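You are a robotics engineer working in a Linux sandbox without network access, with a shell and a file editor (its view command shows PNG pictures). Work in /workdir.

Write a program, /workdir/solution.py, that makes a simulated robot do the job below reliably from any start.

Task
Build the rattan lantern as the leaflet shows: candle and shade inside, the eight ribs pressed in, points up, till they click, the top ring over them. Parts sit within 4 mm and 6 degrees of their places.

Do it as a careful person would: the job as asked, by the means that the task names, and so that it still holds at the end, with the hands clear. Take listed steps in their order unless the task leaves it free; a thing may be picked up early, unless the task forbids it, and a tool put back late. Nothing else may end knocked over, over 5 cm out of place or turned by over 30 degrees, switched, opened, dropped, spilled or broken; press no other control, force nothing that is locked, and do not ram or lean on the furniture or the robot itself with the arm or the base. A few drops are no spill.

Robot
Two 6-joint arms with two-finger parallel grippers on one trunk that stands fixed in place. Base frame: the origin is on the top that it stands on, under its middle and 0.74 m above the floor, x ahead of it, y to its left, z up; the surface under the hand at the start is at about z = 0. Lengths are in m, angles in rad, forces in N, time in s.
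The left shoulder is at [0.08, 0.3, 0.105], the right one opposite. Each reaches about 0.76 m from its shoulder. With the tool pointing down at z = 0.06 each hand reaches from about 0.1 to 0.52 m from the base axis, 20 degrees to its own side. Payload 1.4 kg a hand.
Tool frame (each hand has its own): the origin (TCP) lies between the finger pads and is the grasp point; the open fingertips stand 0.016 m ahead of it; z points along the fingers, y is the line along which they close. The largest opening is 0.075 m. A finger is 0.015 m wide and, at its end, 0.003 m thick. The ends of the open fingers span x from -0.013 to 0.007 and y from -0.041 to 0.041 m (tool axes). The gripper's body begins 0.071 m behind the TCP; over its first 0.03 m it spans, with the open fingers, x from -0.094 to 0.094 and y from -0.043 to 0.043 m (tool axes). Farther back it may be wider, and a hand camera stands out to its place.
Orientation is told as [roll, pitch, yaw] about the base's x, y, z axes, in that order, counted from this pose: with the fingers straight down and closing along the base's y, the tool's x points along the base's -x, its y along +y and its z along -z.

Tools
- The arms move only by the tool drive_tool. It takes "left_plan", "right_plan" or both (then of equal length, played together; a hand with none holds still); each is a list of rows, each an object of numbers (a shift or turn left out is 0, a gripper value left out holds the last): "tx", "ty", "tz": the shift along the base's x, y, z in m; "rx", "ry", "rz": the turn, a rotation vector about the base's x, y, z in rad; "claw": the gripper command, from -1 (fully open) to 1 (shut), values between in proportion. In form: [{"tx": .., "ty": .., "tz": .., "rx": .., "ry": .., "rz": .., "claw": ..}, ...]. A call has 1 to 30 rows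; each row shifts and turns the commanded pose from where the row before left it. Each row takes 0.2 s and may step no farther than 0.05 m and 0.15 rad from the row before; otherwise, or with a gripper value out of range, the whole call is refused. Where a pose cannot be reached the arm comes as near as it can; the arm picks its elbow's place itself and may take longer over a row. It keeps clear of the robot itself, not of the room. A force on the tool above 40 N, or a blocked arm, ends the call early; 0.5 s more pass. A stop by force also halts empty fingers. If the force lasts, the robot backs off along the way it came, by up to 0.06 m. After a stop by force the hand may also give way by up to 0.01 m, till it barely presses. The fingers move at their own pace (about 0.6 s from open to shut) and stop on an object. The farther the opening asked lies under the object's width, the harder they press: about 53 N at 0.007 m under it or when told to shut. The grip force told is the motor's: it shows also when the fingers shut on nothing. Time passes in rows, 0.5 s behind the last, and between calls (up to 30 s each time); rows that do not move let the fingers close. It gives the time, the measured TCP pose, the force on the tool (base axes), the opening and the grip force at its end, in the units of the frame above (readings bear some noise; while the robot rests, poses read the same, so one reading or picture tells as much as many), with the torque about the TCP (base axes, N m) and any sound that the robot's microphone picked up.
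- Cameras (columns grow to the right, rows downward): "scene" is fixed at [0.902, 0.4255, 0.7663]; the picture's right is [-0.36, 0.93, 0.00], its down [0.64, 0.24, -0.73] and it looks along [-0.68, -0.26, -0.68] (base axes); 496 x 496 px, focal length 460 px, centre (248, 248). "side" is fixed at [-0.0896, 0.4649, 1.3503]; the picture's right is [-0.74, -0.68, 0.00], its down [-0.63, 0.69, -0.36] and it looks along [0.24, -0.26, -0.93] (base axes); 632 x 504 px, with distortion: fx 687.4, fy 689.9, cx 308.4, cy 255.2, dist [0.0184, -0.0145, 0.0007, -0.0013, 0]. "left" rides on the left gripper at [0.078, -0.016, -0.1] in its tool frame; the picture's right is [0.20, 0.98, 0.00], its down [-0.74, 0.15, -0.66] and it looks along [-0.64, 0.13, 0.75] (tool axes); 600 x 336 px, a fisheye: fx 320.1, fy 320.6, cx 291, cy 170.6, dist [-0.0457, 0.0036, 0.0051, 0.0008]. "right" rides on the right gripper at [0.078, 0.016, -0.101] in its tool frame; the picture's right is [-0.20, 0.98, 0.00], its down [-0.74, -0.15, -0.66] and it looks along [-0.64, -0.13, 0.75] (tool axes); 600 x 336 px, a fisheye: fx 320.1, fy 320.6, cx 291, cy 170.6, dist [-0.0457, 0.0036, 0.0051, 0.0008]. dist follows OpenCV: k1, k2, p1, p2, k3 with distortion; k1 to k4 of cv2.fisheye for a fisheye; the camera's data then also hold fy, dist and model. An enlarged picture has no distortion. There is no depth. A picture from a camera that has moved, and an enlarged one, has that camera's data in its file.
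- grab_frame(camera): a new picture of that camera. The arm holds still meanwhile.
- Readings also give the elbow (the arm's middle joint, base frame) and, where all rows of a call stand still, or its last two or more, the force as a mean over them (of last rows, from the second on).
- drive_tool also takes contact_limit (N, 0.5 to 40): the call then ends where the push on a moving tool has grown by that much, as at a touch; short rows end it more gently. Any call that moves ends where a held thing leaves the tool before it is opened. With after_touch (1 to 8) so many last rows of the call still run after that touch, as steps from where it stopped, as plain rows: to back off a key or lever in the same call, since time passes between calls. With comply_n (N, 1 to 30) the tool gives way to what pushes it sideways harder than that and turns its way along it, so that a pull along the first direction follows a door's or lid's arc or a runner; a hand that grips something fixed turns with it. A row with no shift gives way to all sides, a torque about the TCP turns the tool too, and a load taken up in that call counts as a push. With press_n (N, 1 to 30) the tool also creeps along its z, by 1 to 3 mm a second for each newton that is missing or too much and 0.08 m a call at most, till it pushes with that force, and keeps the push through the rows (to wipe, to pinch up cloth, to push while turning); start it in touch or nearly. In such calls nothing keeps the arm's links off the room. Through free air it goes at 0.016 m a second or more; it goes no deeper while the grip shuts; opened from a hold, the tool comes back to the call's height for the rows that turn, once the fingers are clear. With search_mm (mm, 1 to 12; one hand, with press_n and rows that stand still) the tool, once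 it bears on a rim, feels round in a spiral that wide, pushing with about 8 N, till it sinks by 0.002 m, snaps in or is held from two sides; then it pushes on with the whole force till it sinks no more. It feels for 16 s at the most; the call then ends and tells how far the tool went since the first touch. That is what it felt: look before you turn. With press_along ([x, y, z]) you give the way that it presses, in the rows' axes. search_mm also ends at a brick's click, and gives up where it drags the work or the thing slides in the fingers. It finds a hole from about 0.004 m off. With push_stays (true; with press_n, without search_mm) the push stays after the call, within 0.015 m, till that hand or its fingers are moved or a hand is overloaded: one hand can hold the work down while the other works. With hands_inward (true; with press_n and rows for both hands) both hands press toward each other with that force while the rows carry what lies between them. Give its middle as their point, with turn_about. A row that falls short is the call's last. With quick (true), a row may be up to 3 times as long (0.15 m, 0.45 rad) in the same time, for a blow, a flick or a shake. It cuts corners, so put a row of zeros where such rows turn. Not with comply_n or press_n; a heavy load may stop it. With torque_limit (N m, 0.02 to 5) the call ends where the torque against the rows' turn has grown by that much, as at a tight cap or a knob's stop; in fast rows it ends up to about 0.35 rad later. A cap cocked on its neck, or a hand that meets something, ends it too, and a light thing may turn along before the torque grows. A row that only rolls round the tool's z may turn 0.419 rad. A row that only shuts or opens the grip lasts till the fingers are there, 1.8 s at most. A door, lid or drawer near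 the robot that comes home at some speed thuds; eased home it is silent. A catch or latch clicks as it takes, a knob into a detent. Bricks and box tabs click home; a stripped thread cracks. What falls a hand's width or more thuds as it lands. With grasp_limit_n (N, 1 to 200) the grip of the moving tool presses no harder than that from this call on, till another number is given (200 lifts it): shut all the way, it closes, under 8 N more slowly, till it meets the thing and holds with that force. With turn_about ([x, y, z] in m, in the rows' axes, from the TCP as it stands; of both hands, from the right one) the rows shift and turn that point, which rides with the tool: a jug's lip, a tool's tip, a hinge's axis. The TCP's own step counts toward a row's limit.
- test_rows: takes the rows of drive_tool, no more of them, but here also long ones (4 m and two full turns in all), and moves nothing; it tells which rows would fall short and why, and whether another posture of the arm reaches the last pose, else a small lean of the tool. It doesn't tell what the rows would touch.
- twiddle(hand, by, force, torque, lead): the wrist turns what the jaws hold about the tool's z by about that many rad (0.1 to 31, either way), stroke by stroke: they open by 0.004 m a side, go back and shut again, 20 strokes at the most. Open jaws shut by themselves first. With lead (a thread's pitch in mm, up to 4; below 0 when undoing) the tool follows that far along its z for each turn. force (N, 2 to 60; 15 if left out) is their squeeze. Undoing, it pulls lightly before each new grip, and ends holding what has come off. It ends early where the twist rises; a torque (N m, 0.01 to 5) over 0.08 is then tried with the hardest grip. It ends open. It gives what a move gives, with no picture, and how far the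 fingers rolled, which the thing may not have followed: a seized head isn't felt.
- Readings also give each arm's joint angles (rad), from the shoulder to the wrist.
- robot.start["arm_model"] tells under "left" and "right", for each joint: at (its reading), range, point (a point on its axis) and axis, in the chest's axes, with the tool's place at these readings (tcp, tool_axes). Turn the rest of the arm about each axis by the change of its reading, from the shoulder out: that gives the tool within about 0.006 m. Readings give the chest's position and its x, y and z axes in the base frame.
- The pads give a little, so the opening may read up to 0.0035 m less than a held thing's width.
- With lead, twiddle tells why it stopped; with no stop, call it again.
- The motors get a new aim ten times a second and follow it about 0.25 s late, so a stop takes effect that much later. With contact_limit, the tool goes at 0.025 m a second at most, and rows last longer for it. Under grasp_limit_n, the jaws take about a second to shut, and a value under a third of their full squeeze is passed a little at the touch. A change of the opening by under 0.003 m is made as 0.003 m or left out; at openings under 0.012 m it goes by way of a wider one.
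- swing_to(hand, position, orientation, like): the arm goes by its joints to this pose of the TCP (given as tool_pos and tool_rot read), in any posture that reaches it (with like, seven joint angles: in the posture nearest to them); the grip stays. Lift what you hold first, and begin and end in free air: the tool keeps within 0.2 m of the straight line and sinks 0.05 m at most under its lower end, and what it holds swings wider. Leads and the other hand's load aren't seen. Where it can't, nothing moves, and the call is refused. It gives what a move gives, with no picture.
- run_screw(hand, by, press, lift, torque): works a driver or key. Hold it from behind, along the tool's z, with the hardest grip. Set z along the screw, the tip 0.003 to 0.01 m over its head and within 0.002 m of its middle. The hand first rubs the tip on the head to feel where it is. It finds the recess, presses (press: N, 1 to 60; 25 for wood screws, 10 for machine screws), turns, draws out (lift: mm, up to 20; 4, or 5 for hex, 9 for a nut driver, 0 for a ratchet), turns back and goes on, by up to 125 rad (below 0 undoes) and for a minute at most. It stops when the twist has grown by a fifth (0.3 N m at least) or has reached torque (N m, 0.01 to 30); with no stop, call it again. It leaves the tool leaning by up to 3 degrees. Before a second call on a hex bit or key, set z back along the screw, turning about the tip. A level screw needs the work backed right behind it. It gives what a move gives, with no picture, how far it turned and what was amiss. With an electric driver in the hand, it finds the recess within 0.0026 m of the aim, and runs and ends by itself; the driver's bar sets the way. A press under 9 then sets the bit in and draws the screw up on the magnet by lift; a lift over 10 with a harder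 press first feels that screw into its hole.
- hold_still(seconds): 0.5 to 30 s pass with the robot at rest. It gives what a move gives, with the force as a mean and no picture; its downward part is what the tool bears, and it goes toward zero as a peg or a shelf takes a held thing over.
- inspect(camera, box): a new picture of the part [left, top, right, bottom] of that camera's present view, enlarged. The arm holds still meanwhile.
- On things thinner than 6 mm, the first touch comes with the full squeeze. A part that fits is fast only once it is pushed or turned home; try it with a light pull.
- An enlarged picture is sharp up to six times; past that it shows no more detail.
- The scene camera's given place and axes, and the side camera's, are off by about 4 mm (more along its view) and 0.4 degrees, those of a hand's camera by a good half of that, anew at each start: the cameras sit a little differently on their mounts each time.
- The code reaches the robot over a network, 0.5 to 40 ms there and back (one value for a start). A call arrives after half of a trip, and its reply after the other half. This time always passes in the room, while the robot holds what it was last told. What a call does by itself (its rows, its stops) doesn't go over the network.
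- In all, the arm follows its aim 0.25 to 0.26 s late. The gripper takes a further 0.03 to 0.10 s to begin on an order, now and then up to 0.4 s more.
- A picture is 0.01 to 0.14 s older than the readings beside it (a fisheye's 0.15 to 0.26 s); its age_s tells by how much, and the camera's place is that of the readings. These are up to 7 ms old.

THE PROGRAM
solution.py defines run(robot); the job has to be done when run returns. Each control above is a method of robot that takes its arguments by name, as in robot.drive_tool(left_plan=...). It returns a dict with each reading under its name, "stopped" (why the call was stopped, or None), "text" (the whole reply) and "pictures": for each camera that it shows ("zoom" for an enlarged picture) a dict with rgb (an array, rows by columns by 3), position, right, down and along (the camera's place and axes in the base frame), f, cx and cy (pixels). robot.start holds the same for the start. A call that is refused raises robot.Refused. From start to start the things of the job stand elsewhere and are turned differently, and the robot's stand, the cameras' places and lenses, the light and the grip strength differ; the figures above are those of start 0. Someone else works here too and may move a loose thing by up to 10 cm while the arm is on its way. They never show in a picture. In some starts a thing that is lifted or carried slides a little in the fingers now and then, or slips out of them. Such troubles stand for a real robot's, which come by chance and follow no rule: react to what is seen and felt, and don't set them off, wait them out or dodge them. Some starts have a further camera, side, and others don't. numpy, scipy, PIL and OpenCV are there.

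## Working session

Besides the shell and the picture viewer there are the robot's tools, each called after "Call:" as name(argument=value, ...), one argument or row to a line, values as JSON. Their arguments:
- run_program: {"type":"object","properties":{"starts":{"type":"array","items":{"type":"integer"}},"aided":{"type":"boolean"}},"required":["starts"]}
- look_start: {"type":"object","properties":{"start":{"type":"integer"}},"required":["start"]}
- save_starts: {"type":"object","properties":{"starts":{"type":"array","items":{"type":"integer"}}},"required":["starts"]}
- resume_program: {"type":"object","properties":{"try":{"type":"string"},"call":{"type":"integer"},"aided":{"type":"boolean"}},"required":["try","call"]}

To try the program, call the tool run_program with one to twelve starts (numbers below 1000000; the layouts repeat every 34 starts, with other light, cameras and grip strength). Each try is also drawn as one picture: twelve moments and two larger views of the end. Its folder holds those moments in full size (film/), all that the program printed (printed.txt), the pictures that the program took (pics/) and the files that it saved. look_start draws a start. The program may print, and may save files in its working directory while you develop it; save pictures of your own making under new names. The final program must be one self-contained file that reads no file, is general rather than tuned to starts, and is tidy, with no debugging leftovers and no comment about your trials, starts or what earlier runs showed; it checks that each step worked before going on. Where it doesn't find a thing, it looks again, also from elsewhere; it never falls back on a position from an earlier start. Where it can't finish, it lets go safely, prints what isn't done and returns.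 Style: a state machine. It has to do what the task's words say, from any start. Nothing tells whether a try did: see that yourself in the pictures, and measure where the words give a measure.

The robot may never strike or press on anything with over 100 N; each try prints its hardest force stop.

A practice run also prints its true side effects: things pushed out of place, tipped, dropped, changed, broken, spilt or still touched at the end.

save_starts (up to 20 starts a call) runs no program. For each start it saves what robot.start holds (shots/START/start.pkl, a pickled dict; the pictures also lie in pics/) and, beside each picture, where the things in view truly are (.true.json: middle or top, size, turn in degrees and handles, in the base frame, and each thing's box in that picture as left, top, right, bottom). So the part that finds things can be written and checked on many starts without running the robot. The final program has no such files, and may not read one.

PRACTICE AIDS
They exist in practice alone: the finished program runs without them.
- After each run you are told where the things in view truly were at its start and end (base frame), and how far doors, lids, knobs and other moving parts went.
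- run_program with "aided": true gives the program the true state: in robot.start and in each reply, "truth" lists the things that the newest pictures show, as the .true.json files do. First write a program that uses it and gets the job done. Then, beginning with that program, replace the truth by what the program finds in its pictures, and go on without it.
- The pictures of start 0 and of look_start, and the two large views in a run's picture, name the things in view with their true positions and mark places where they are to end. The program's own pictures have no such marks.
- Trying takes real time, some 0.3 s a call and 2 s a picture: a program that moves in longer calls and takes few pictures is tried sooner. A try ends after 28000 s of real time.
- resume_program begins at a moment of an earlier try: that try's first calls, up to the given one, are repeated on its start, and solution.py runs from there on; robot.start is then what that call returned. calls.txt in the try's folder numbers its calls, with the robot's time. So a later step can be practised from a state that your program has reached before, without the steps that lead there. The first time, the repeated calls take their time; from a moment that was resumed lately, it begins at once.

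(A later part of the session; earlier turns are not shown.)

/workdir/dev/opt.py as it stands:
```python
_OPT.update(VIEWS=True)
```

```bash
cd /workdir && cat src/e_plan.py
```

```text
# ---------------------------------------------------------------- what is where, and how to move it

@dataclass(eq=False)
class Part:
    kind: Kind
    pose: Pose
    doubt: np.ndarray = None

    def solid(self, margin=0.0):
        return self.kind.solid(self.pose, margin)

    @property
    def middle(self):
        return self.kind.middle(self.pose)


@dataclass
class Method:
    """How a kind is handled.

    grips are hand poses in the part's frame, with costs; each may be spun round the part's axis.
    The part rests at the height seat over the base's underside and meets its guide at mouth over
    that. It comes there by the stops (outward, upward), lined up at the last to within slack, and is
    lowered by the stages, which are heights over its seat. It may end so proud of it.
    """
    grips: Pose
    costs: np.ndarray
    spins: int
    width: float
    opening: float
    seat: float
    mouth: float
    stops: tuple
    slack: float
    stages: tuple = (0.009, -0.003)
    proud: float = 0.0025


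def candle_method():
    lean = rad(np.arange(-90, 91, 15))
    return Method(Pose(0.036 * UP, tool_axes(0, lean)), 0.5 * (lean - 0.3) ** 2, 24,
                  2 * CANDLE_RADIUS, OPEN_WIDTH, BASE_HEIGHT, 0.0075, ((0, 0.03), (0, 0.012)), 0.001)


def shade_method():
    lean, side = grid(rad(np.arange(10, 61, 10)), [-1, 1])
    places = side[:, None] * SHADE_RIM * LEFT + (SHADE_HEIGHT - 0.008) * UP
    return Method(Pose(places, tool_axes(0, lean)), 2 * (lean - 0.4) ** 2, 24,
                  2 * SHADE_WIRE + 0.001, 0.03, BASE_HEIGHT, 0.0075,
                  ((0, FLAME_TOP + 0.018), (0, 0.025), (0, 0.013)), 0.0015)


def rib_method():
    lean, back = np.array([(a, 0.003) for a in range(10, 70, 7)] + [(a, 0.011) for a in (55, 65, 80)]).T
    places = (RIB_LENGTH - 0.013) * UP - back[:, None] * AHEAD
    return Method(Pose(places, tool_axes(0, rad(lean))), (rad(lean) - 0.7) ** 2 + 100 * back, 36,
                  0.012, 0.032, BASE_HEIGHT - HOLE_DEPTH, HOLE_DEPTH,
                  ((0.022, HOLE_DEPTH + 0.025), (0, HOLE_DEPTH + 0.004)), 0.001,
                  (HOLE_DEPTH + 0.0015, 0.005), 0.001)


def ring_method():
    lean, side, spin = grid(rad(np.arange(10, 51, 10)), [-1, 1], rad(np.array([0, 15, 30])))
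    tips = 0.016 * np.cos(lean) + 0.007 * np.sin(lean)
    places = side[:, None] * (RING_RADIUS + RING_BORE) / 2 * LEFT + (tips[:, None] + 0.002) * UP
    stand_out = RIB_LENGTH - HOLE_DEPTH - SHADE_HEIGHT
    return Method(Pose(np.zeros(3), about(UP, spin)) @ Pose(places, tool_axes(0, lean)),
                  2 * (lean - 0.35) ** 2, 8, RING_RADIUS - RING_BORE, 0.058,
                  BASE_HEIGHT + SHADE_HEIGHT, stand_out,
                  ((0, stand_out + 0.02), (0, stand_out + 0.005)), 0.0012,
                  (0.031, 0.025, 0.019, 0.013, 0.007, 0.0005))


METHODS = {CANDLE: candle_method(), SHADE: shade_method(), RIB: rib_method(), RING: ring_method()}
TABLE = Block(Pose(np.zeros(3)), [-1, -2, -1], [2, 2, BOARD])
POST = Drum(Pose(np.zeros(3)), 0.055, 0, 0.5)
UNSEEN = Block(Pose(np.zeros(3)), [0.13, -2, -1], [2, 2, 0.165])


class World:
    """The base, the parts that are built in, those that lie about, and what stands round them."""

    def __init__(self, base):
        self.base, self.built, self.loose, self.racks = base, [], [], []
        self.open_seats = [Part(kind, base @ Pose(place + method.seat * UP))
                           for kind, method in METHODS.items()
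                           for place in (HOLES if kind is RIB else np.zeros((1, 3)))]
        self.board = base.p + np.c_[tuple(grid(np.linspace(-0.1, 0.14, 12), np.linspace(-0.38, 0.38, 30), [0]))]
        # The arms keep out of the space behind the board, where the leaflet stands, and beside it.
        self.bounds = [POST, Block(Pose(base.p + 0.165 * AHEAD, about(LEFT, 0.28)), [0, -0.45, 0], [0.4, 0.45, 0.28]),
                       Block(Pose(base.p), [0.03, 0.46, -1], [1, 1, 0.14]),
                       Block(Pose(base.p), [0.03, -1, -1], [1, -0.46, 0.14])]

    def screens(self, but=None, margin=0.0):
        """The solids that can hide something."""
        parts = [Part(BASE, self.base)] + self.built + self.loose
        return [part.solid(margin) for part in parts if part is not but] + self.racks

    def obstacles(self, but=None):
        flames = [Drum(part.pose, 0.006, 0, FLAME_TOP) for part in self.built + self.loose
                  if part.kind is CANDLE and part is not but]
        collar = Drum(self.base, COLLAR_OUTER, 0, BASE_HEIGHT + 0.008)
        return self.screens(but) + flames + [collar] + self.bounds

    def twins(self, kind, but=None):
        return [part.solid(0.002) for part in self.built + self.loose if part.kind is kind and part is not but]

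    def missing(self, kind):
        return sum(seat.kind is kind for seat in self.open_seats) - sum(part.kind is kind for part in self.loose)

    def racks_under(self, parts):
        """Ribs that stand on the board stand in a rack, which runs on to the next of them."""
        feet = np.array([part.pose.p * [1, 1, 0] for part in parts if part.kind is RIB and part.pose.tilt < 0.3
                         and norm(part.pose.p - self.base.p) > BASE_RADIUS])
        rows = [sorted(feet - foot, key=norm)[:2][-1] for foot in feet]
        return [Block(Pose(foot, about(UP, bearing(row))), [-0.03, -0.016, 0], [0.03, 0.016, 0.035])
                for foot, row in zip(feet, rows)]

    def note_racks(self):
        self.racks += [new for new in self.racks_under(self.loose)
                       if all(norm(rack.pose.p - new.pose.p) > 0.02 for rack in self.racks)]

    def shape(self, pose, eye):
        """The outline of the lantern as far as it is built, for a base at this pose."""
        edges = base_shape(pose, eye)
        for part in self.built:
            if part.kind is RIB:
                edges += rib_waist(pose @ self.base.inverse @ part.pose, eye)
        return edges

    def stops(self, seat):
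        """The shifts from a seat to the stops on the way to it."""
        out = unit((seat.pose.p - self.base.p) * [1, 1, 0])
        return [outward * out + upward * UP for outward, upward in METHODS[seat.kind].stops]

    def wish_for(self, seat, unlike=()):
        """The view that is needed to line a part up with its seat, with the base for reference."""
        kind, low = seat.kind, METHODS[seat.kind].mouth + 0.002
        points = kind.rims(seat.pose, (low, low + (0.045 if kind is RIB else kind.height)))
        base = self.base.at(1.15 * HOLES + (BASE_HEIGHT + 0.001) * UP)
        return Wish(points, 0.25 + kind.radius, 45, unlike, base, self.twins(kind))

    def free_places(self, part, random):
        """Poses in which this part could rest on the board, clear of everything else."""
        kind, count = part.kind, 400
        places = self.base.p + random.uniform([-0.08, -0.3, 0], [0.1, 0.34, 0], (count, 3))
        lying = kind is RIB or (kind is not RING and part.pose.tilt > 1)
        tilts = random.choice([np.pi / 2, 0], count) * lying if kind is not RIB else np.full(count, np.pi / 2)
        axes = about(heading(random.uniform(-np.pi, np.pi, count)), tilts)
        middles = places + np.where(tilts > 0, kind.radius, kind.height / 2)[:, None] * UP
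        poses = Pose(middles, axes) @ Pose(-kind.height / 2 * UP)
        balls = kind.balls(Pose(np.zeros(3)))
        gaps = np.min([solid.distance(poses.at(balls[:, :3])) for solid in self.obstacles(part)], axis=0)
        return [poses[k] for k in np.flatnonzero((gaps - balls[:, 3]).min(-1) > 0.025)[:50]]


@dataclass
class Plan:
    """Take the part with this grip, lift it so far, and bring it to the goal by these shifts."""
    cost: float
    arm: Arm
    part: Part
    grip: Pose
    lift: float
    goal: Pose = None
    stops: list = None
    seat: Part = None


APPROACH = Pose([0, 0, -0.075])
LIFTS = (0.12, 0.08, 0.05)
ASIDE = [0.05 * UP]


def spun(count):
    return Pose(np.zeros(3), about(UP, np.arange(count) * 2 * np.pi / count))


def lifted(pose, hands, height):
    """A standing part is drawn out along its axis."""
    return hands.shifted(height * (pose.z if pose.tilt < 0.35 else UP))


def strain(arm, passes, solids, width, floor):
    """How awkward it is for the arm to go through these arrays of hand poses; inf where it can't."""
    angles, room = zip(*map(arm.linkage.inverse, passes))
    room = np.min(room, axis=0)
    q, able = angles[0], room > 0.1
    cost = np.where(able, 0.08 / np.maximum(room, 0.1) + 0.6 * (q[..., 4] - np.pi / 2) ** 2 + 0.1 * q[..., 5] ** 2, np.inf)
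    gap = np.full(cost.shape, 0.02)
    for hands in passes:
        if able.any():
            centres, radii = arm.balls(hands[able], width)
            height = centres[..., 2] - radii - floor
            fingers = np.s_[..., len(LINK_RADII):len(LINK_RADII) + 2 * len(FINGER)]
            height[fingers] += 0.012
            gaps = np.minimum(arm.clearance(hands[able], solids, width), np.where(height.min(-1) > 0.012, 1, 0))
            gap[able] = np.minimum(gap[able], gaps)
            able &= gap > 0.001
    return np.where(able, cost + 3 * (1 - gap / 0.02) ** 2, np.inf)


def pickings(world, arm, part):
    """For each of the kind's grips, the cost, grip and lift of the best way to take the part."""
    method = METHODS[part.kind]
    grips = spun(method.spins) @ method.grips[:, None]
    hands = part.pose @ grips
    floor = min(BOARD, part.kind.rims(part.pose)[:, 2].min())
    lift = np.select([arm.linkage.inverse(lifted(part.pose, hands, h))[1] > 0.15 for h in LIFTS], LIFTS, LIFTS[-1])
    passes = [hands, hands @ APPROACH, lifted(part.pose, hands, lift[..., None])]
    cost = strain(arm, passes, world.obstacles(part), method.opening, floor) + 4 * (LIFTS[0] - lift)
    best = np.arange(len(cost)), cost.argmin(1)
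    return cost[best] + method.costs, grips[best], lift[best]


def placings(world, arm, part, grips, goal, stops):
    """For each grip, the cost and the hand pose of the best way to put the part down at the goal."""
    method = METHODS[part.kind]
    hands = goal @ spun(method.spins) @ grips[:, None]
    passes = [hands, hands.shifted(stops[0]), hands.shifted(0.035 * UP)]
    cost = strain(arm, passes, world.obstacles(part), method.width + 0.012, BOARD)
    best = np.arange(len(cost)), cost.argmin(1)
    return cost[best], hands[best]


def enters(part, seat):
    """Whether a part stands in the guide of this seat."""
    off = part.pose.p - seat.pose.p
    return norm(off[:2]) < 0.008 and off[2] < METHODS[part.kind].mouth and part.pose.tilt < 0.2


def blindness(world, arm, seat, hand):
    """For each grip, a cost if neither the other arm's camera nor the arm's own could watch the seat."""
    wish, worker, watcher = world.wish_for(seat), arm.solid(hand), arm.other
    hands, missed = watcher.vantages(wish, world.screens() + [worker])
    free = watcher.clearance(hands[:360], world.obstacles() + [TABLE, worker], 0) > 0.035
    hidden = np.r_[missed[:360][free], [1] * 3][:3].mean()
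    foot = (METHODS[RIB].grips @ arm.chain.mount).inverse.p
    lens = arm.rig.lenses[arm.side]
    sheltered = hidden_by(world.screens(), wish.needed, (hand @ arm.chain.mount).p).mean()
    return 5 * hidden * np.where(lens.inside(lens.project(foot), 10), 0.3 + 0.7 * sheltered, 1)


def cheapest(plans):
    return min((plan for plan in plans if np.isfinite(plan.cost)), key=lambda plan: plan.cost, default=None)


class Planner:
    """Plans for one seat. The more chance, the more its plans differ from time to time."""

    def __init__(self, world, rig, parts, seat, chance):
        self.world, self.rig, self.parts, self.seat, self.chance = world, rig, parts, seat, chance
        self.grips, self.stops, self.seatings = METHODS[seat.kind].grips, world.stops(seat), {}
        for arm in rig.arms.values():
            cost, hands = placings(world, arm, parts[0], self.grips, seat.pose, self.stops)
            if np.isfinite(cost).any():
                if seat.kind is RIB:
                    cost = cost + blindness(world, arm, seat, hands[cost.argmin()])
                self.seatings[arm] = cost, hands

    def join(self, arm, part, taking, putting, *target):
        (first, grips, lifts), (second, hands) = taking, putting
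        cost = first + second + self.chance * self.rig.random.random(len(first))
        k = cost.argmin()
        return Plan(cost[k], arm, part, grips[k], lifts[k], hands[k] @ grips[k].inverse, *target)

    def direct(self, parts):
        """The best way to bring one of these parts straight to the seat, or None."""
        return cheapest(self.join(arm, part, pickings(self.world, arm, part), putting, self.stops, self.seat)
                        for arm, putting in self.seatings.items() for part in parts)

    def indirect(self):
        """The best way to lay a part down elsewhere so that it can be seated from there, or None."""
        plans = []
        for part in self.parts[:2]:
            takings = {arm: pickings(self.world, arm, part) for arm in self.rig.arms.values()}
            for place in self.world.free_places(part, self.rig.random):
                first = cheapest(self.join(arm, part, taking, placings(self.world, arm, part, self.grips, place, ASIDE), ASIDE)
                                 for arm, taking in takings.items() if np.isfinite(taking[0]).any())
                if first is not None:
                    first.cost += self.prospect(part, place)
                    plans.append(first)
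        return cheapest(plans)

    def prospect(self, part, place):
        """The cost of seating the part if it lay at this place."""
        pose, part.pose = part.pose, place
        plan = self.direct([part])
        part.pose = pose
        return 20 if plan is None else plan.cost


def rank_seats(world, rig):
    """Put those of the ribs' seats first that would be much harder to fill with the others filled."""
    seats, ribs = ([one for one in some if one.kind is RIB] for some in (world.open_seats, world.loose))
    supply = {arm: np.mean([min(pickings(world, arm, rib)[0].min(), 5) for rib in ribs])
              for arm in rig.arms.values()}

    def effort(seat, filled):
        later = copy(world)
        later.built = world.built + [other for other in filled if other is not seat]
        seatings = Planner(later, rig, ribs, seat, 0).seatings
        return min([(cost + METHODS[RIB].costs).min() + supply[arm] for arm, (cost, _) in seatings.items()] + [20])

    foot = min(supply, key=supply.get).foot
    world.open_seats[:len(seats)] = sorted(
        seats, key=lambda seat: effort(seat, []) - effort(seat, seats) - 3 * norm(seat.pose.p - foot))


def replan(world, rig, arm, part, grip, seat):
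    """A way to put down a part that is held with this grip: at the seat, or with None anywhere free."""
    places, stops = (world.free_places(part, rig.random), ASIDE) if seat is None else ([seat.pose], world.stops(seat))
    plans = []
    for place in places:
        cost, hands = placings(world, arm, part, grip[None], place, stops)
        plans.append(Plan(cost[0], arm, part, grip, 0, hands[0] @ grip.inverse, stops, seat))
    return cheapest(plans)
```

```bash
cd /workdir && cat src/f_sight.py; cat dev/hook.py
```

```text
# ---------------------------------------------------------------- looking for and at parts

NARROW = 0.004
NO_POINTS = np.zeros((0, 3))
BASE_PLAY = spread_of(0.001, 0.0002, 0.002, 0.012)


def carried_to(doubt, source, point):
    """The covariance of a shift and turn about the source, told about another point."""
    lever = np.vstack([lever_of(point[None], source)[0], np.eye(6)[3:]])
    return lever @ doubt @ lever.T


class Sight:
    """Moves the cameras about and keeps the world up to date with what they see."""

    def __init__(self, rig):
        self.rig, self.world, self.surveyed = rig, None, False

    def obstacles(self):
        known = self.world.obstacles() if self.world else [POST]
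        return known + [TABLE if self.surveyed else UNSEEN]

    def park(self, arm, away_from=(), showing=NO_POINTS):
        """Draw an arm back, clear of these solids and leaving these points to the fixed cameras."""
        rests = arm.rests()
        cost = np.linspace(0, 0.15, len(rests.p))
        if away_from:
            cost += 10 * np.maximum(0.1 - arm.clearance(rests, away_from), 0)
        for eye, _ in self.rig.fixed.values() if len(showing) else []:
            cost += [arm.solid(rests[k]).hides(showing, eye.p).mean() for k in range(len(cost))]
        if not arm.go_to_any(rests[np.argsort(cost)], self.obstacles(), 0.01, NARROW):
            raise Trouble(f"the {arm.side} arm finds no way back")

    def aim_at(self, arm, wish, avoiding=()):
        """Bring an arm's camera to the wished view; tell whether it got there."""
        screens = [arm.other.solid()] + (self.world.screens() if self.world else [])
        return arm.go_to_any(arm.vantages(wish, screens)[0], self.obstacles() + list(avoiding), 0.03, NARROW)

    def find_base(self):
        """Look with the fixed cameras, the arms out of their way; failing that, with the hands'."""
        rig = self.rig
        unseen = np.c_[tuple(grid(np.linspace(0.24, 0.4, 7), np.linspace(-0.3, 0.3, 21), [BOARD]))]
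        for _ in range(2):
            for arm in rig.arms.values():
                self.park(arm, showing=unseen)
            if any(map(self.spot_base, rig.fixed)):
                return
            unseen = unseen[np.all([hidden_by(rig.solids(), unseen, eye.p) for eye, _ in rig.fixed.values()], 0)]
        for arm in rig.arms.values():
            for inward in 0.15, 0.3, 0.0:
                spot = arm.foot + 0.25 * AHEAD - inward * np.sign(arm.foot[1]) * LEFT
                if self.aim_at(arm, Wish(spot + 2 * HOLES, 0.4, 60)) and self.spot_base(arm.side):
                    return
            self.park(arm)
        raise Trouble("the lantern's base is not in sight")

    def spot_base(self, name):
        """Look for the base with one camera; tell whether it showed. The top ring is much like it."""
        for place in base_places(self.rig.frame(name))[:3]:
            pose = Pose(place)
            if self.rig.sees(name, BASE.rims(pose), []) > 0.6:
                view = self.rig.zoom(name, BASE.rims(pose), 0.015)
                base, ring = (Fit([view], kind.shape, pose, spread_of(0.012, spin=kind.spin)) for kind in (BASE, RING))
                if base.support > max(0.55, ring.support):
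                    self.world = World(base.pose)
                    return True
        return False

    def learn_from_base(self, name):
        """Better a camera's pose by a look at the base; tell whether that worked."""
        base = self.world.base
        eye, doubt = self.rig.eye(name)
        if self.rig.sees(name, BASE.rims(base), []) < 0.6:
            return False
        margin = 0.01 + 2 * np.sqrt(carried_to(doubt, eye.p, base.p).diagonal()[:3].max())
        fit = Fit([self.rig.zoom(name, BASE.rims(base), margin)], base_shape, base, spread_of())
        if fit.support > 0.5:
            self.rig.learn(fit)
        return fit.support > 0.5

    def calibrate(self):
        """Let every camera see the base, the hands' from several sides."""
        unsure = [name for name in self.rig.fixed if not self.learn_from_base(name)]
        holes = self.world.base.at(HOLES + (BASE_HEIGHT + 0.001) * UP)
        for arm in self.rig.arms.values():
            eyes = []
            while len(arm.chain.sightings) < 4:
                if len(eyes) == 9:
                    raise Trouble(f"the {arm.side} camera does not make out the base")
                if self.aim_at(arm, Wish(holes, 0.3, 55, eyes)):
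                    self.learn_from_base(arm.side)
                    unsure = [name for name in unsure if not self.learn_from_base(name)]
                eyes.append(self.rig.eye(arm.side)[0].p)
            self.park(arm)

    def sweep(self, spots):
        """Pictures of the table round each of these spots, from the arms that are near it."""
        views = []
        for arm in self.rig.arms.values():
            eyes = []
            for spot in spots:
                far, farther = (norm(spot - one.foot) for one in (arm, arm.other))
                points = spot + np.vstack([0.11 * heading(np.arange(6) * np.pi / 3) + 0.04 * UP, [0.15 * UP]])
                for elevation in (65, 50, 45) if far <= farther else (50,) if far < 0.6 else ():
                    if self.aim_at(arm, Wish(points, 0.4, elevation, eyes[-2:])):
                        views.append(self.rig.frame(arm.side))
                        eyes.append(views[-1].pose.p)
            if eyes:
                self.park(arm, showing=np.array(spots))
        return views + [self.rig.frame(name) for name in self.rig.fixed]

    def survey(self, focus, wanted):
        """Look round the focus first, then all over the table, till every loose part is known."""
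        world, self.surveyed, views = self.world, False, []
        along = [world.base.p + [-0.03, y, 0] for y in (-0.27, 0.0, 0.22, 0.42)]
        beside = [world.base.p + [x, y, 0] for x, y in zip(*grid([-0.16, 0.08], [-0.35, -0.1, 0.15, 0.4]))]
        for spots in [[focus]] * (focus is not None) + [along, beside]:
            views = views[-8:] + self.sweep(spots)
            self.confirm(views, world.loose)
            for kind in METHODS:
                if world.missing(kind):
                    self.search(views, kind)
            if not any(map(world.missing, METHODS)):
                break
        self.surveyed = True
        if not any(part.kind is wanted for part in world.loose):
            raise Trouble(f"no loose {wanted.name} is in sight")

    def fit_part(self, views, part, doubt):
        world, kind = self.world, part.kind
        return Fit(views, kind.shape, part.pose, doubt, world.screens(part), world.twins(kind, part))

    def confirm(self, views, parts):
        """Forget those of the loose parts that these views show not to be in their places."""
        for part in list(parts):
            fit = self.fit_part(views, part, part.doubt + spread_of(0.002, 0.001, 0.02))
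            if fit.support >= 0.4:
                part.pose, part.doubt = fit.pose, fit.doubt
            elif fit.expected.sum() > (120 if part.kind is RIB else 70):
                self.world.loose.remove(part)

    def glance(self, but):
        """See with the fixed cameras that the bulky parts which the arms pass by have not been moved."""
        bulky = [part for part in self.world.loose if part.kind in (CANDLE, SHADE) and part is not but]
        if bulky:
            points = np.vstack([part.kind.rims(part.pose) for part in bulky])
            names = [name for name in self.rig.fixed if self.rig.sees(name, points, []) > 0.5]
            self.confirm([self.rig.zoom(name, points, 0.03) for name in names], bulky if names else [])
        for part in set(bulky) - set(self.world.loose):
            raise Trouble(f"the {part.kind.name} has been moved")

    def search(self, views, kind):
        """Add the missing parts of a kind that the views show, standing or fallen."""
        world, volume = self.world, Volume(views, kind, self.world.board)
        for tilt in STANDING, FALLEN:
            wanted = world.missing(kind)
            found = volume.candidates(world.screens() + world.bounds[:2], tilt)[:wanted + 3]
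            merits = [merit for merit, _ in found if merit > 0.5 * found[0][0]]
            guesses = [Part(kind, pose) for _, pose in found[:len(merits)]]
            fits = [self.try_guess(views, guess, guesses[:wanted - 1]) for guess in guesses]
            for fit, _ in sorted(zip(fits, merits), key=lambda pair: -pair[0].proof * pair[1]):
                part = Part(kind, fit.pose, fit.doubt)
                body = kind.balls(fit.pose)[:, :3]
                apart = all(np.median(other.solid().distance(body)) > 0 for other in world.loose + world.built)
                if fit.proof > 0.5 and fit.support > 0.4 and apart and world.missing(kind):
                    world.loose.append(part)
            world.note_racks()
            if not world.missing(kind):
                return

    def try_guess(self, views, guess, guesses):
        """The best fit near a guess, which the other guesses may hide; if fallen, either way round."""
        world, kind, fits = self.world, guess.kind, []
        twins = world.twins(kind) + [other.solid(0.002) for other in guesses if other is not guess]
        screens = world.screens() + world.racks_under([guess])
        spread = spread_of(0.005, 0.005, 0.08, max(kind.spin, 0.008 / kind.height * (guess.pose.tilt > 1)))
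        for pose in [guess.pose] + [kind.flipped(guess.pose)] * int(guess.pose.tilt > 1):
            fits.append(Fit(views, kind.shape, pose, carried_to(spread, guess.middle, pose.p), screens, twins))
        return max(fits, key=lambda fit: fit.proof)

    def face(self, arm, part, unlike):
        """Bring the arm's camera near a loose part, on another side than the given eye."""
        kind = part.kind
        points = kind.rims(part.pose, np.linspace(0.25, 1, 4) * kind.height)
        wish = Wish(points, 0.15 + kind.radius + kind.height / 3, 45, [unlike], (), self.world.twins(kind, part))
        return self.aim_at(arm, wish)

    def refind(self, arm, part, first):
        """Place a loose part as this arm's camera now sees it; tell how far that is from before.

        The first look has to show it; a later one only must not show it gone.
        """
        view = self.rig.zoom(arm.side, part.kind.rims(part.pose), 0.025)
        doubt = part.doubt + first * carried_to(view.doubt, view.pose.p, part.pose.p)
        view.doubt = spread_of(0.0003, 0.0003, 0.001, 0.001)
        fits = [self.fit_part([view], part, doubt + carried_to(extra, part.middle, part.pose.p))
                for extra in (spread_of(0.002, 0.002, 0.008, 0.02), spread_of(0.008, 0.002, 0.03, 0.1))]
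        fit = fits[int(fits[1].support > fits[0].support + 0.15)]
        if fit.seen.sum() < 0.5 * max(fit.expected.sum(), 30 * first):
            self.world.loose.remove(part)
            raise Trouble(f"the {part.kind.name} is not where it was seen")
        before, part.pose, part.doubt = part.middle, fit.pose, fit.doubt
        return norm(part.middle - before)

    def post(self, watcher, seat, avoiding, unlike=()):
        return self.aim_at(watcher, self.world.wish_for(seat, unlike), avoiding)

    def anchored(self, name, part):
        """An enlarged view of a part at the lantern, posed by the lantern in it; None if it can't be."""
        world, kind = self.world, part.kind
        points = kind.rims(part.pose, (0.02, 0.07) if kind is RIB else None)
        if self.rig.sees(name, points, world.screens()) < 0.3:
            return None
        view = self.rig.zoom(name, np.vstack([points, BASE.rims(world.base)]), 0.012)
        view.doubt = view.doubt + carried_to(BASE_PLAY, world.base.p, view.pose.p)
        screens = [other.solid(-0.001) for other in world.built + world.loose] + [part.solid(0.003)]
        fit = Fit([view], world.shape, world.base, spread_of(), screens, grain=0.002)
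        if fit.support < 0.4:
            return None
        view.pose, view.doubt = fit.poses()[1], fit.eye_doubts[0] + spread_of(5e-5, 5e-5, 1e-4, 1e-4)
        return view

    def measure(self, part, seat, watcher, extra, sure):
        """A fit of a part near its seat, from more sides till its place is sure to this much."""
        names, views, fit = list(self.rig.lenses), [], None
        for more in range(3):
            if more and not self.post(watcher, seat, extra, [view.pose.p for view in views]):
                continue
            views += filter(None, (self.anchored(name, part) for name in names))
            names = [watcher.side]
            for doubt in part.doubt, 4 * part.doubt + spread_of(0.008, 0.006, 0.08):
                fit = self.fit_part(views, part, doubt)
                if fit.supports[:1].sum() > 0.55 or fit.support > 0.45:
                    break
            else:
                fit = None
            if fit is not None and np.linalg.eigvalsh(fit.doubt[:2, :2]).max() < sure ** 2:
                break
        return fit



# ================= dev hooks
import pickle,sys,types,time,os,traceback
_T0=time.time(); _LOG=open('log.txt','w'); _N=[0]; _TAG=['']; _OPT=dict(STOP=None,NOSIDE=False,RESUME=None,VIEWS=False)
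exec(open('/workdir/dev/opt.py').read())
def L(*a): print(f'[{time.time()-_T0:4.0f} c{_N[0]}]',*a,file=_LOG,flush=True)
def mm(x): return np.round(np.asarray(x)*1e3,1).tolist()
class Counting:
    def __init__(s,robot): s.r=robot; s.start=robot.start; s.Refused=robot.Refused
    def __getattr__(s,k):
        f=getattr(s.r,k)
        def g(**kw):
            _N[0]+=1; r=f(**kw)
            if k!='drive_tool' and r.get('heard'): L('   !! x',r.get('heard'),k)
            if k!='drive_tool' and _N[0]<4: L('keys',list(r))
            if k=='drive_tool':
                sd='left' if 'left_plan' in kw else 'right'; s.last=r
                if r.get('heard') or r['stopped'] or 'out of reach' in r['text']: L('   !!',sd,r.get('heard'),r['stopped'],r[sd+'_force'],r['text'][:300] if r['stopped'] or 'out of reach' in r['text'] else '')
            return r
        return g
def _mod():
    m=sys.modules.setdefault('<run_path>',types.ModuleType('<run_path>')); m.__dict__.update({k:v for k,v in globals().items() if isinstance(v,(type,types.FunctionType))})
class _P(pickle.Pickler):
    def persistent_id(s,o): return o.name if isinstance(o,Kind) else None
class _U(pickle.Unpickler):
    def persistent_load(s,n): return globals()[n.upper()]
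def _keep(job,name):
    _mod(); r=job.rig.robot; job.rig.robot=None
    _P(open(f'st_{_N[0]}_{name}.pkl','wb')).dump((job,_N[0],name)); job.rig.robot=r
_K=[0]
def _draw(fit,k):
    v=fit.views[k]; im=v.rgb.copy()
    for t in fit.traces():
        if t.index==k:
            for u in t.uv: cv2.circle(im,tuple(int(a) for a in np.round(u*8)),10,(0,255,255),-1,cv2.LINE_AA,3)
    cv2.putText(im,f'{v.name} {fit.seen[k]:.0f}/{fit.expected[k]}',(3,im.shape[0]-8),0,.7,(255,255,0),2)
    return im
_fi=Fit.__init__
def _fit(s,views,shape,pose,doubt,*a,**k):
    _fi(s,views,shape,pose,doubt,*a,**k); _K[0]+=1; nm=shape.__name__.replace('_shape','')
    if not doubt.any(): d=carried=views[0].pose.gap(s.poses()[1]); txt=f'eye {mm(norm(d[:3]))} {mm(norm(d[3:]))}'
    else: txt=f'at {mm(s.pose.p)} d {mm(s.pose.p-pose.p)} tilt {np.round(np.degrees(s.pose.z[:2]),1).tolist()} sd {mm(np.sqrt(s.doubt.diagonal()[:4]))}'
    L(f'   f{_K[0]} {nm} {s.support:.2f}',' '.join(f'{v.name[:2]}{int(a)}/{int(b)}' for v,a,b in zip(views,s.seen,s.expected) if b or len(views)<5),txt)
    if len(views)<=5:
        for k in range(len(views)): cv2.imwrite(f'f{_K[0]:03d}_{nm}_{k}.jpg',_draw(s,k)[...,::-1],[1,80])
Fit.__init__=_fit
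def _wrap(cls,name,before=None,after=None):
    f=getattr(cls,name)
    def g(s,*a,**k):
        if before: before(s,*a,**k)
        r=f(s,*a,**k)
        if after: after(s,r,*a,**k)
        return r
    g.__name__=name; setattr(cls,name,g)
class _Stop(BaseException): pass
def _state(name):
    def b(s):
        L('STATE',name,s.plan.part.kind.name+' '+s.plan.arm.side+f' w{mm(s.plan.arm.width)}' if s.plan and name!='choose' else '')
        if name in('choose','survey','carry','align','insert'): _keep(s,name)
        if _OPT['STOP'] and _OPT['STOP'](s,name): raise _Stop()
    return b
for _n in 'begin calibrate survey choose approach grasp carry align insert press release check lay_aside recover finish give_up'.split(): _wrap(Job,_n,_state(_n))
_wrap(Job,'choose',None,lambda s,r: s.plan and r==s.approach and L(f'  plan c{s.plan.cost:.1f} {s.plan.arm.side} part {mm(s.plan.part.pose.p)} lean {180-np.degrees(s.plan.grip.tilt):.0f} lift {s.plan.lift} goal {mm(s.plan.goal.p-s.world.base.p)} seat {s.plan.seat is not None} q',np.degrees(s.plan.arm.linkage.inverse(s.plan.goal@s.plan.grip)[0]).round().tolist()))
def _rel(job,v): return mm(v@about(UP,bearing(job.plan.goal.p-job.plan.arm.foot)))
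_wrap(Job,'miss',None,lambda s,r,stop,sure: L('  miss rtz',_rel(s,s.plan.part.pose.p-s.plan.goal.p-stop),'turn',round(np.degrees(r[1]),1)))
_JOB=[None]
def _mv(s,r,*goals,**k):
    j=_JOB[0]; ex=f' part rtz {_rel(j,(s.hand@j.held).p-j.plan.goal.p)}' if j.held is not None and k.get('touching') else ''
    L(f'   mv {s.side[0]} err',mm(s.hand.p-goals[-1].p),'lag',mm(s.lag),'F',r[s.side+'_force'],ex)
_wrap(Arm,'move',None,_mv)
_wrap(Arm,'travel',None,lambda s,r,goal,*a,**k: L(f'   tr {s.side[0]} {r} to',mm(goal.p),'err',mm(s.hand.p-goal.p)))
_wrap(Volume,'candidates',None,lambda s,r,*a,**k: L('   cand',s.kind.name,[(round(float(m),2),np.round(p.p*1e3).astype(int).tolist(),round(np.degrees(p.tilt))) for m,p in r[:11 if s.kind is RIB else 4]]))
def _sv(s,views,parts):
    if _OPT['VIEWS'] and len(views)>2:
        import copy; _mod(); vs=[copy.copy(v) for v in views]
        for v in vs: v.log=None; v.slope_maps={}; v.__dict__.pop('clear',None)
        _P(open(f'views_{_N[0]}.pkl','wb')).dump((vs,s.world))
        if _OPT['VIEWS']=='stop': raise _Stop()
_wrap(Sight,'confirm',_sv)
_wrap(Sight,'refind',None,lambda s,r,arm,part,first: L('  refind',first,mm(r)))
_print=print
def print(*a,**k):
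    _print(*a,**k)
    if 'file' not in k: L('PRINT',*a)
def run(robot):
    robot=Counting(robot)
    if _OPT['NOSIDE']: robot.start['pictures'].pop('side',None)
    if _OPT['RESUME']:
        _mod(); job,_N[0],name=_U(open(_OPT['RESUME'],'rb')).load(); job.rig.robot=robot
    else: job,name=Job(robot),'begin'
    _JOB[0]=job
    try: job.run(getattr(job,name))
    except _Stop: print('stopped')
    except Exception: print(traceback.format_exc()[-900:])
    print(f'{time.time()-_T0:.0f} s, {_N[0]} calls')
```

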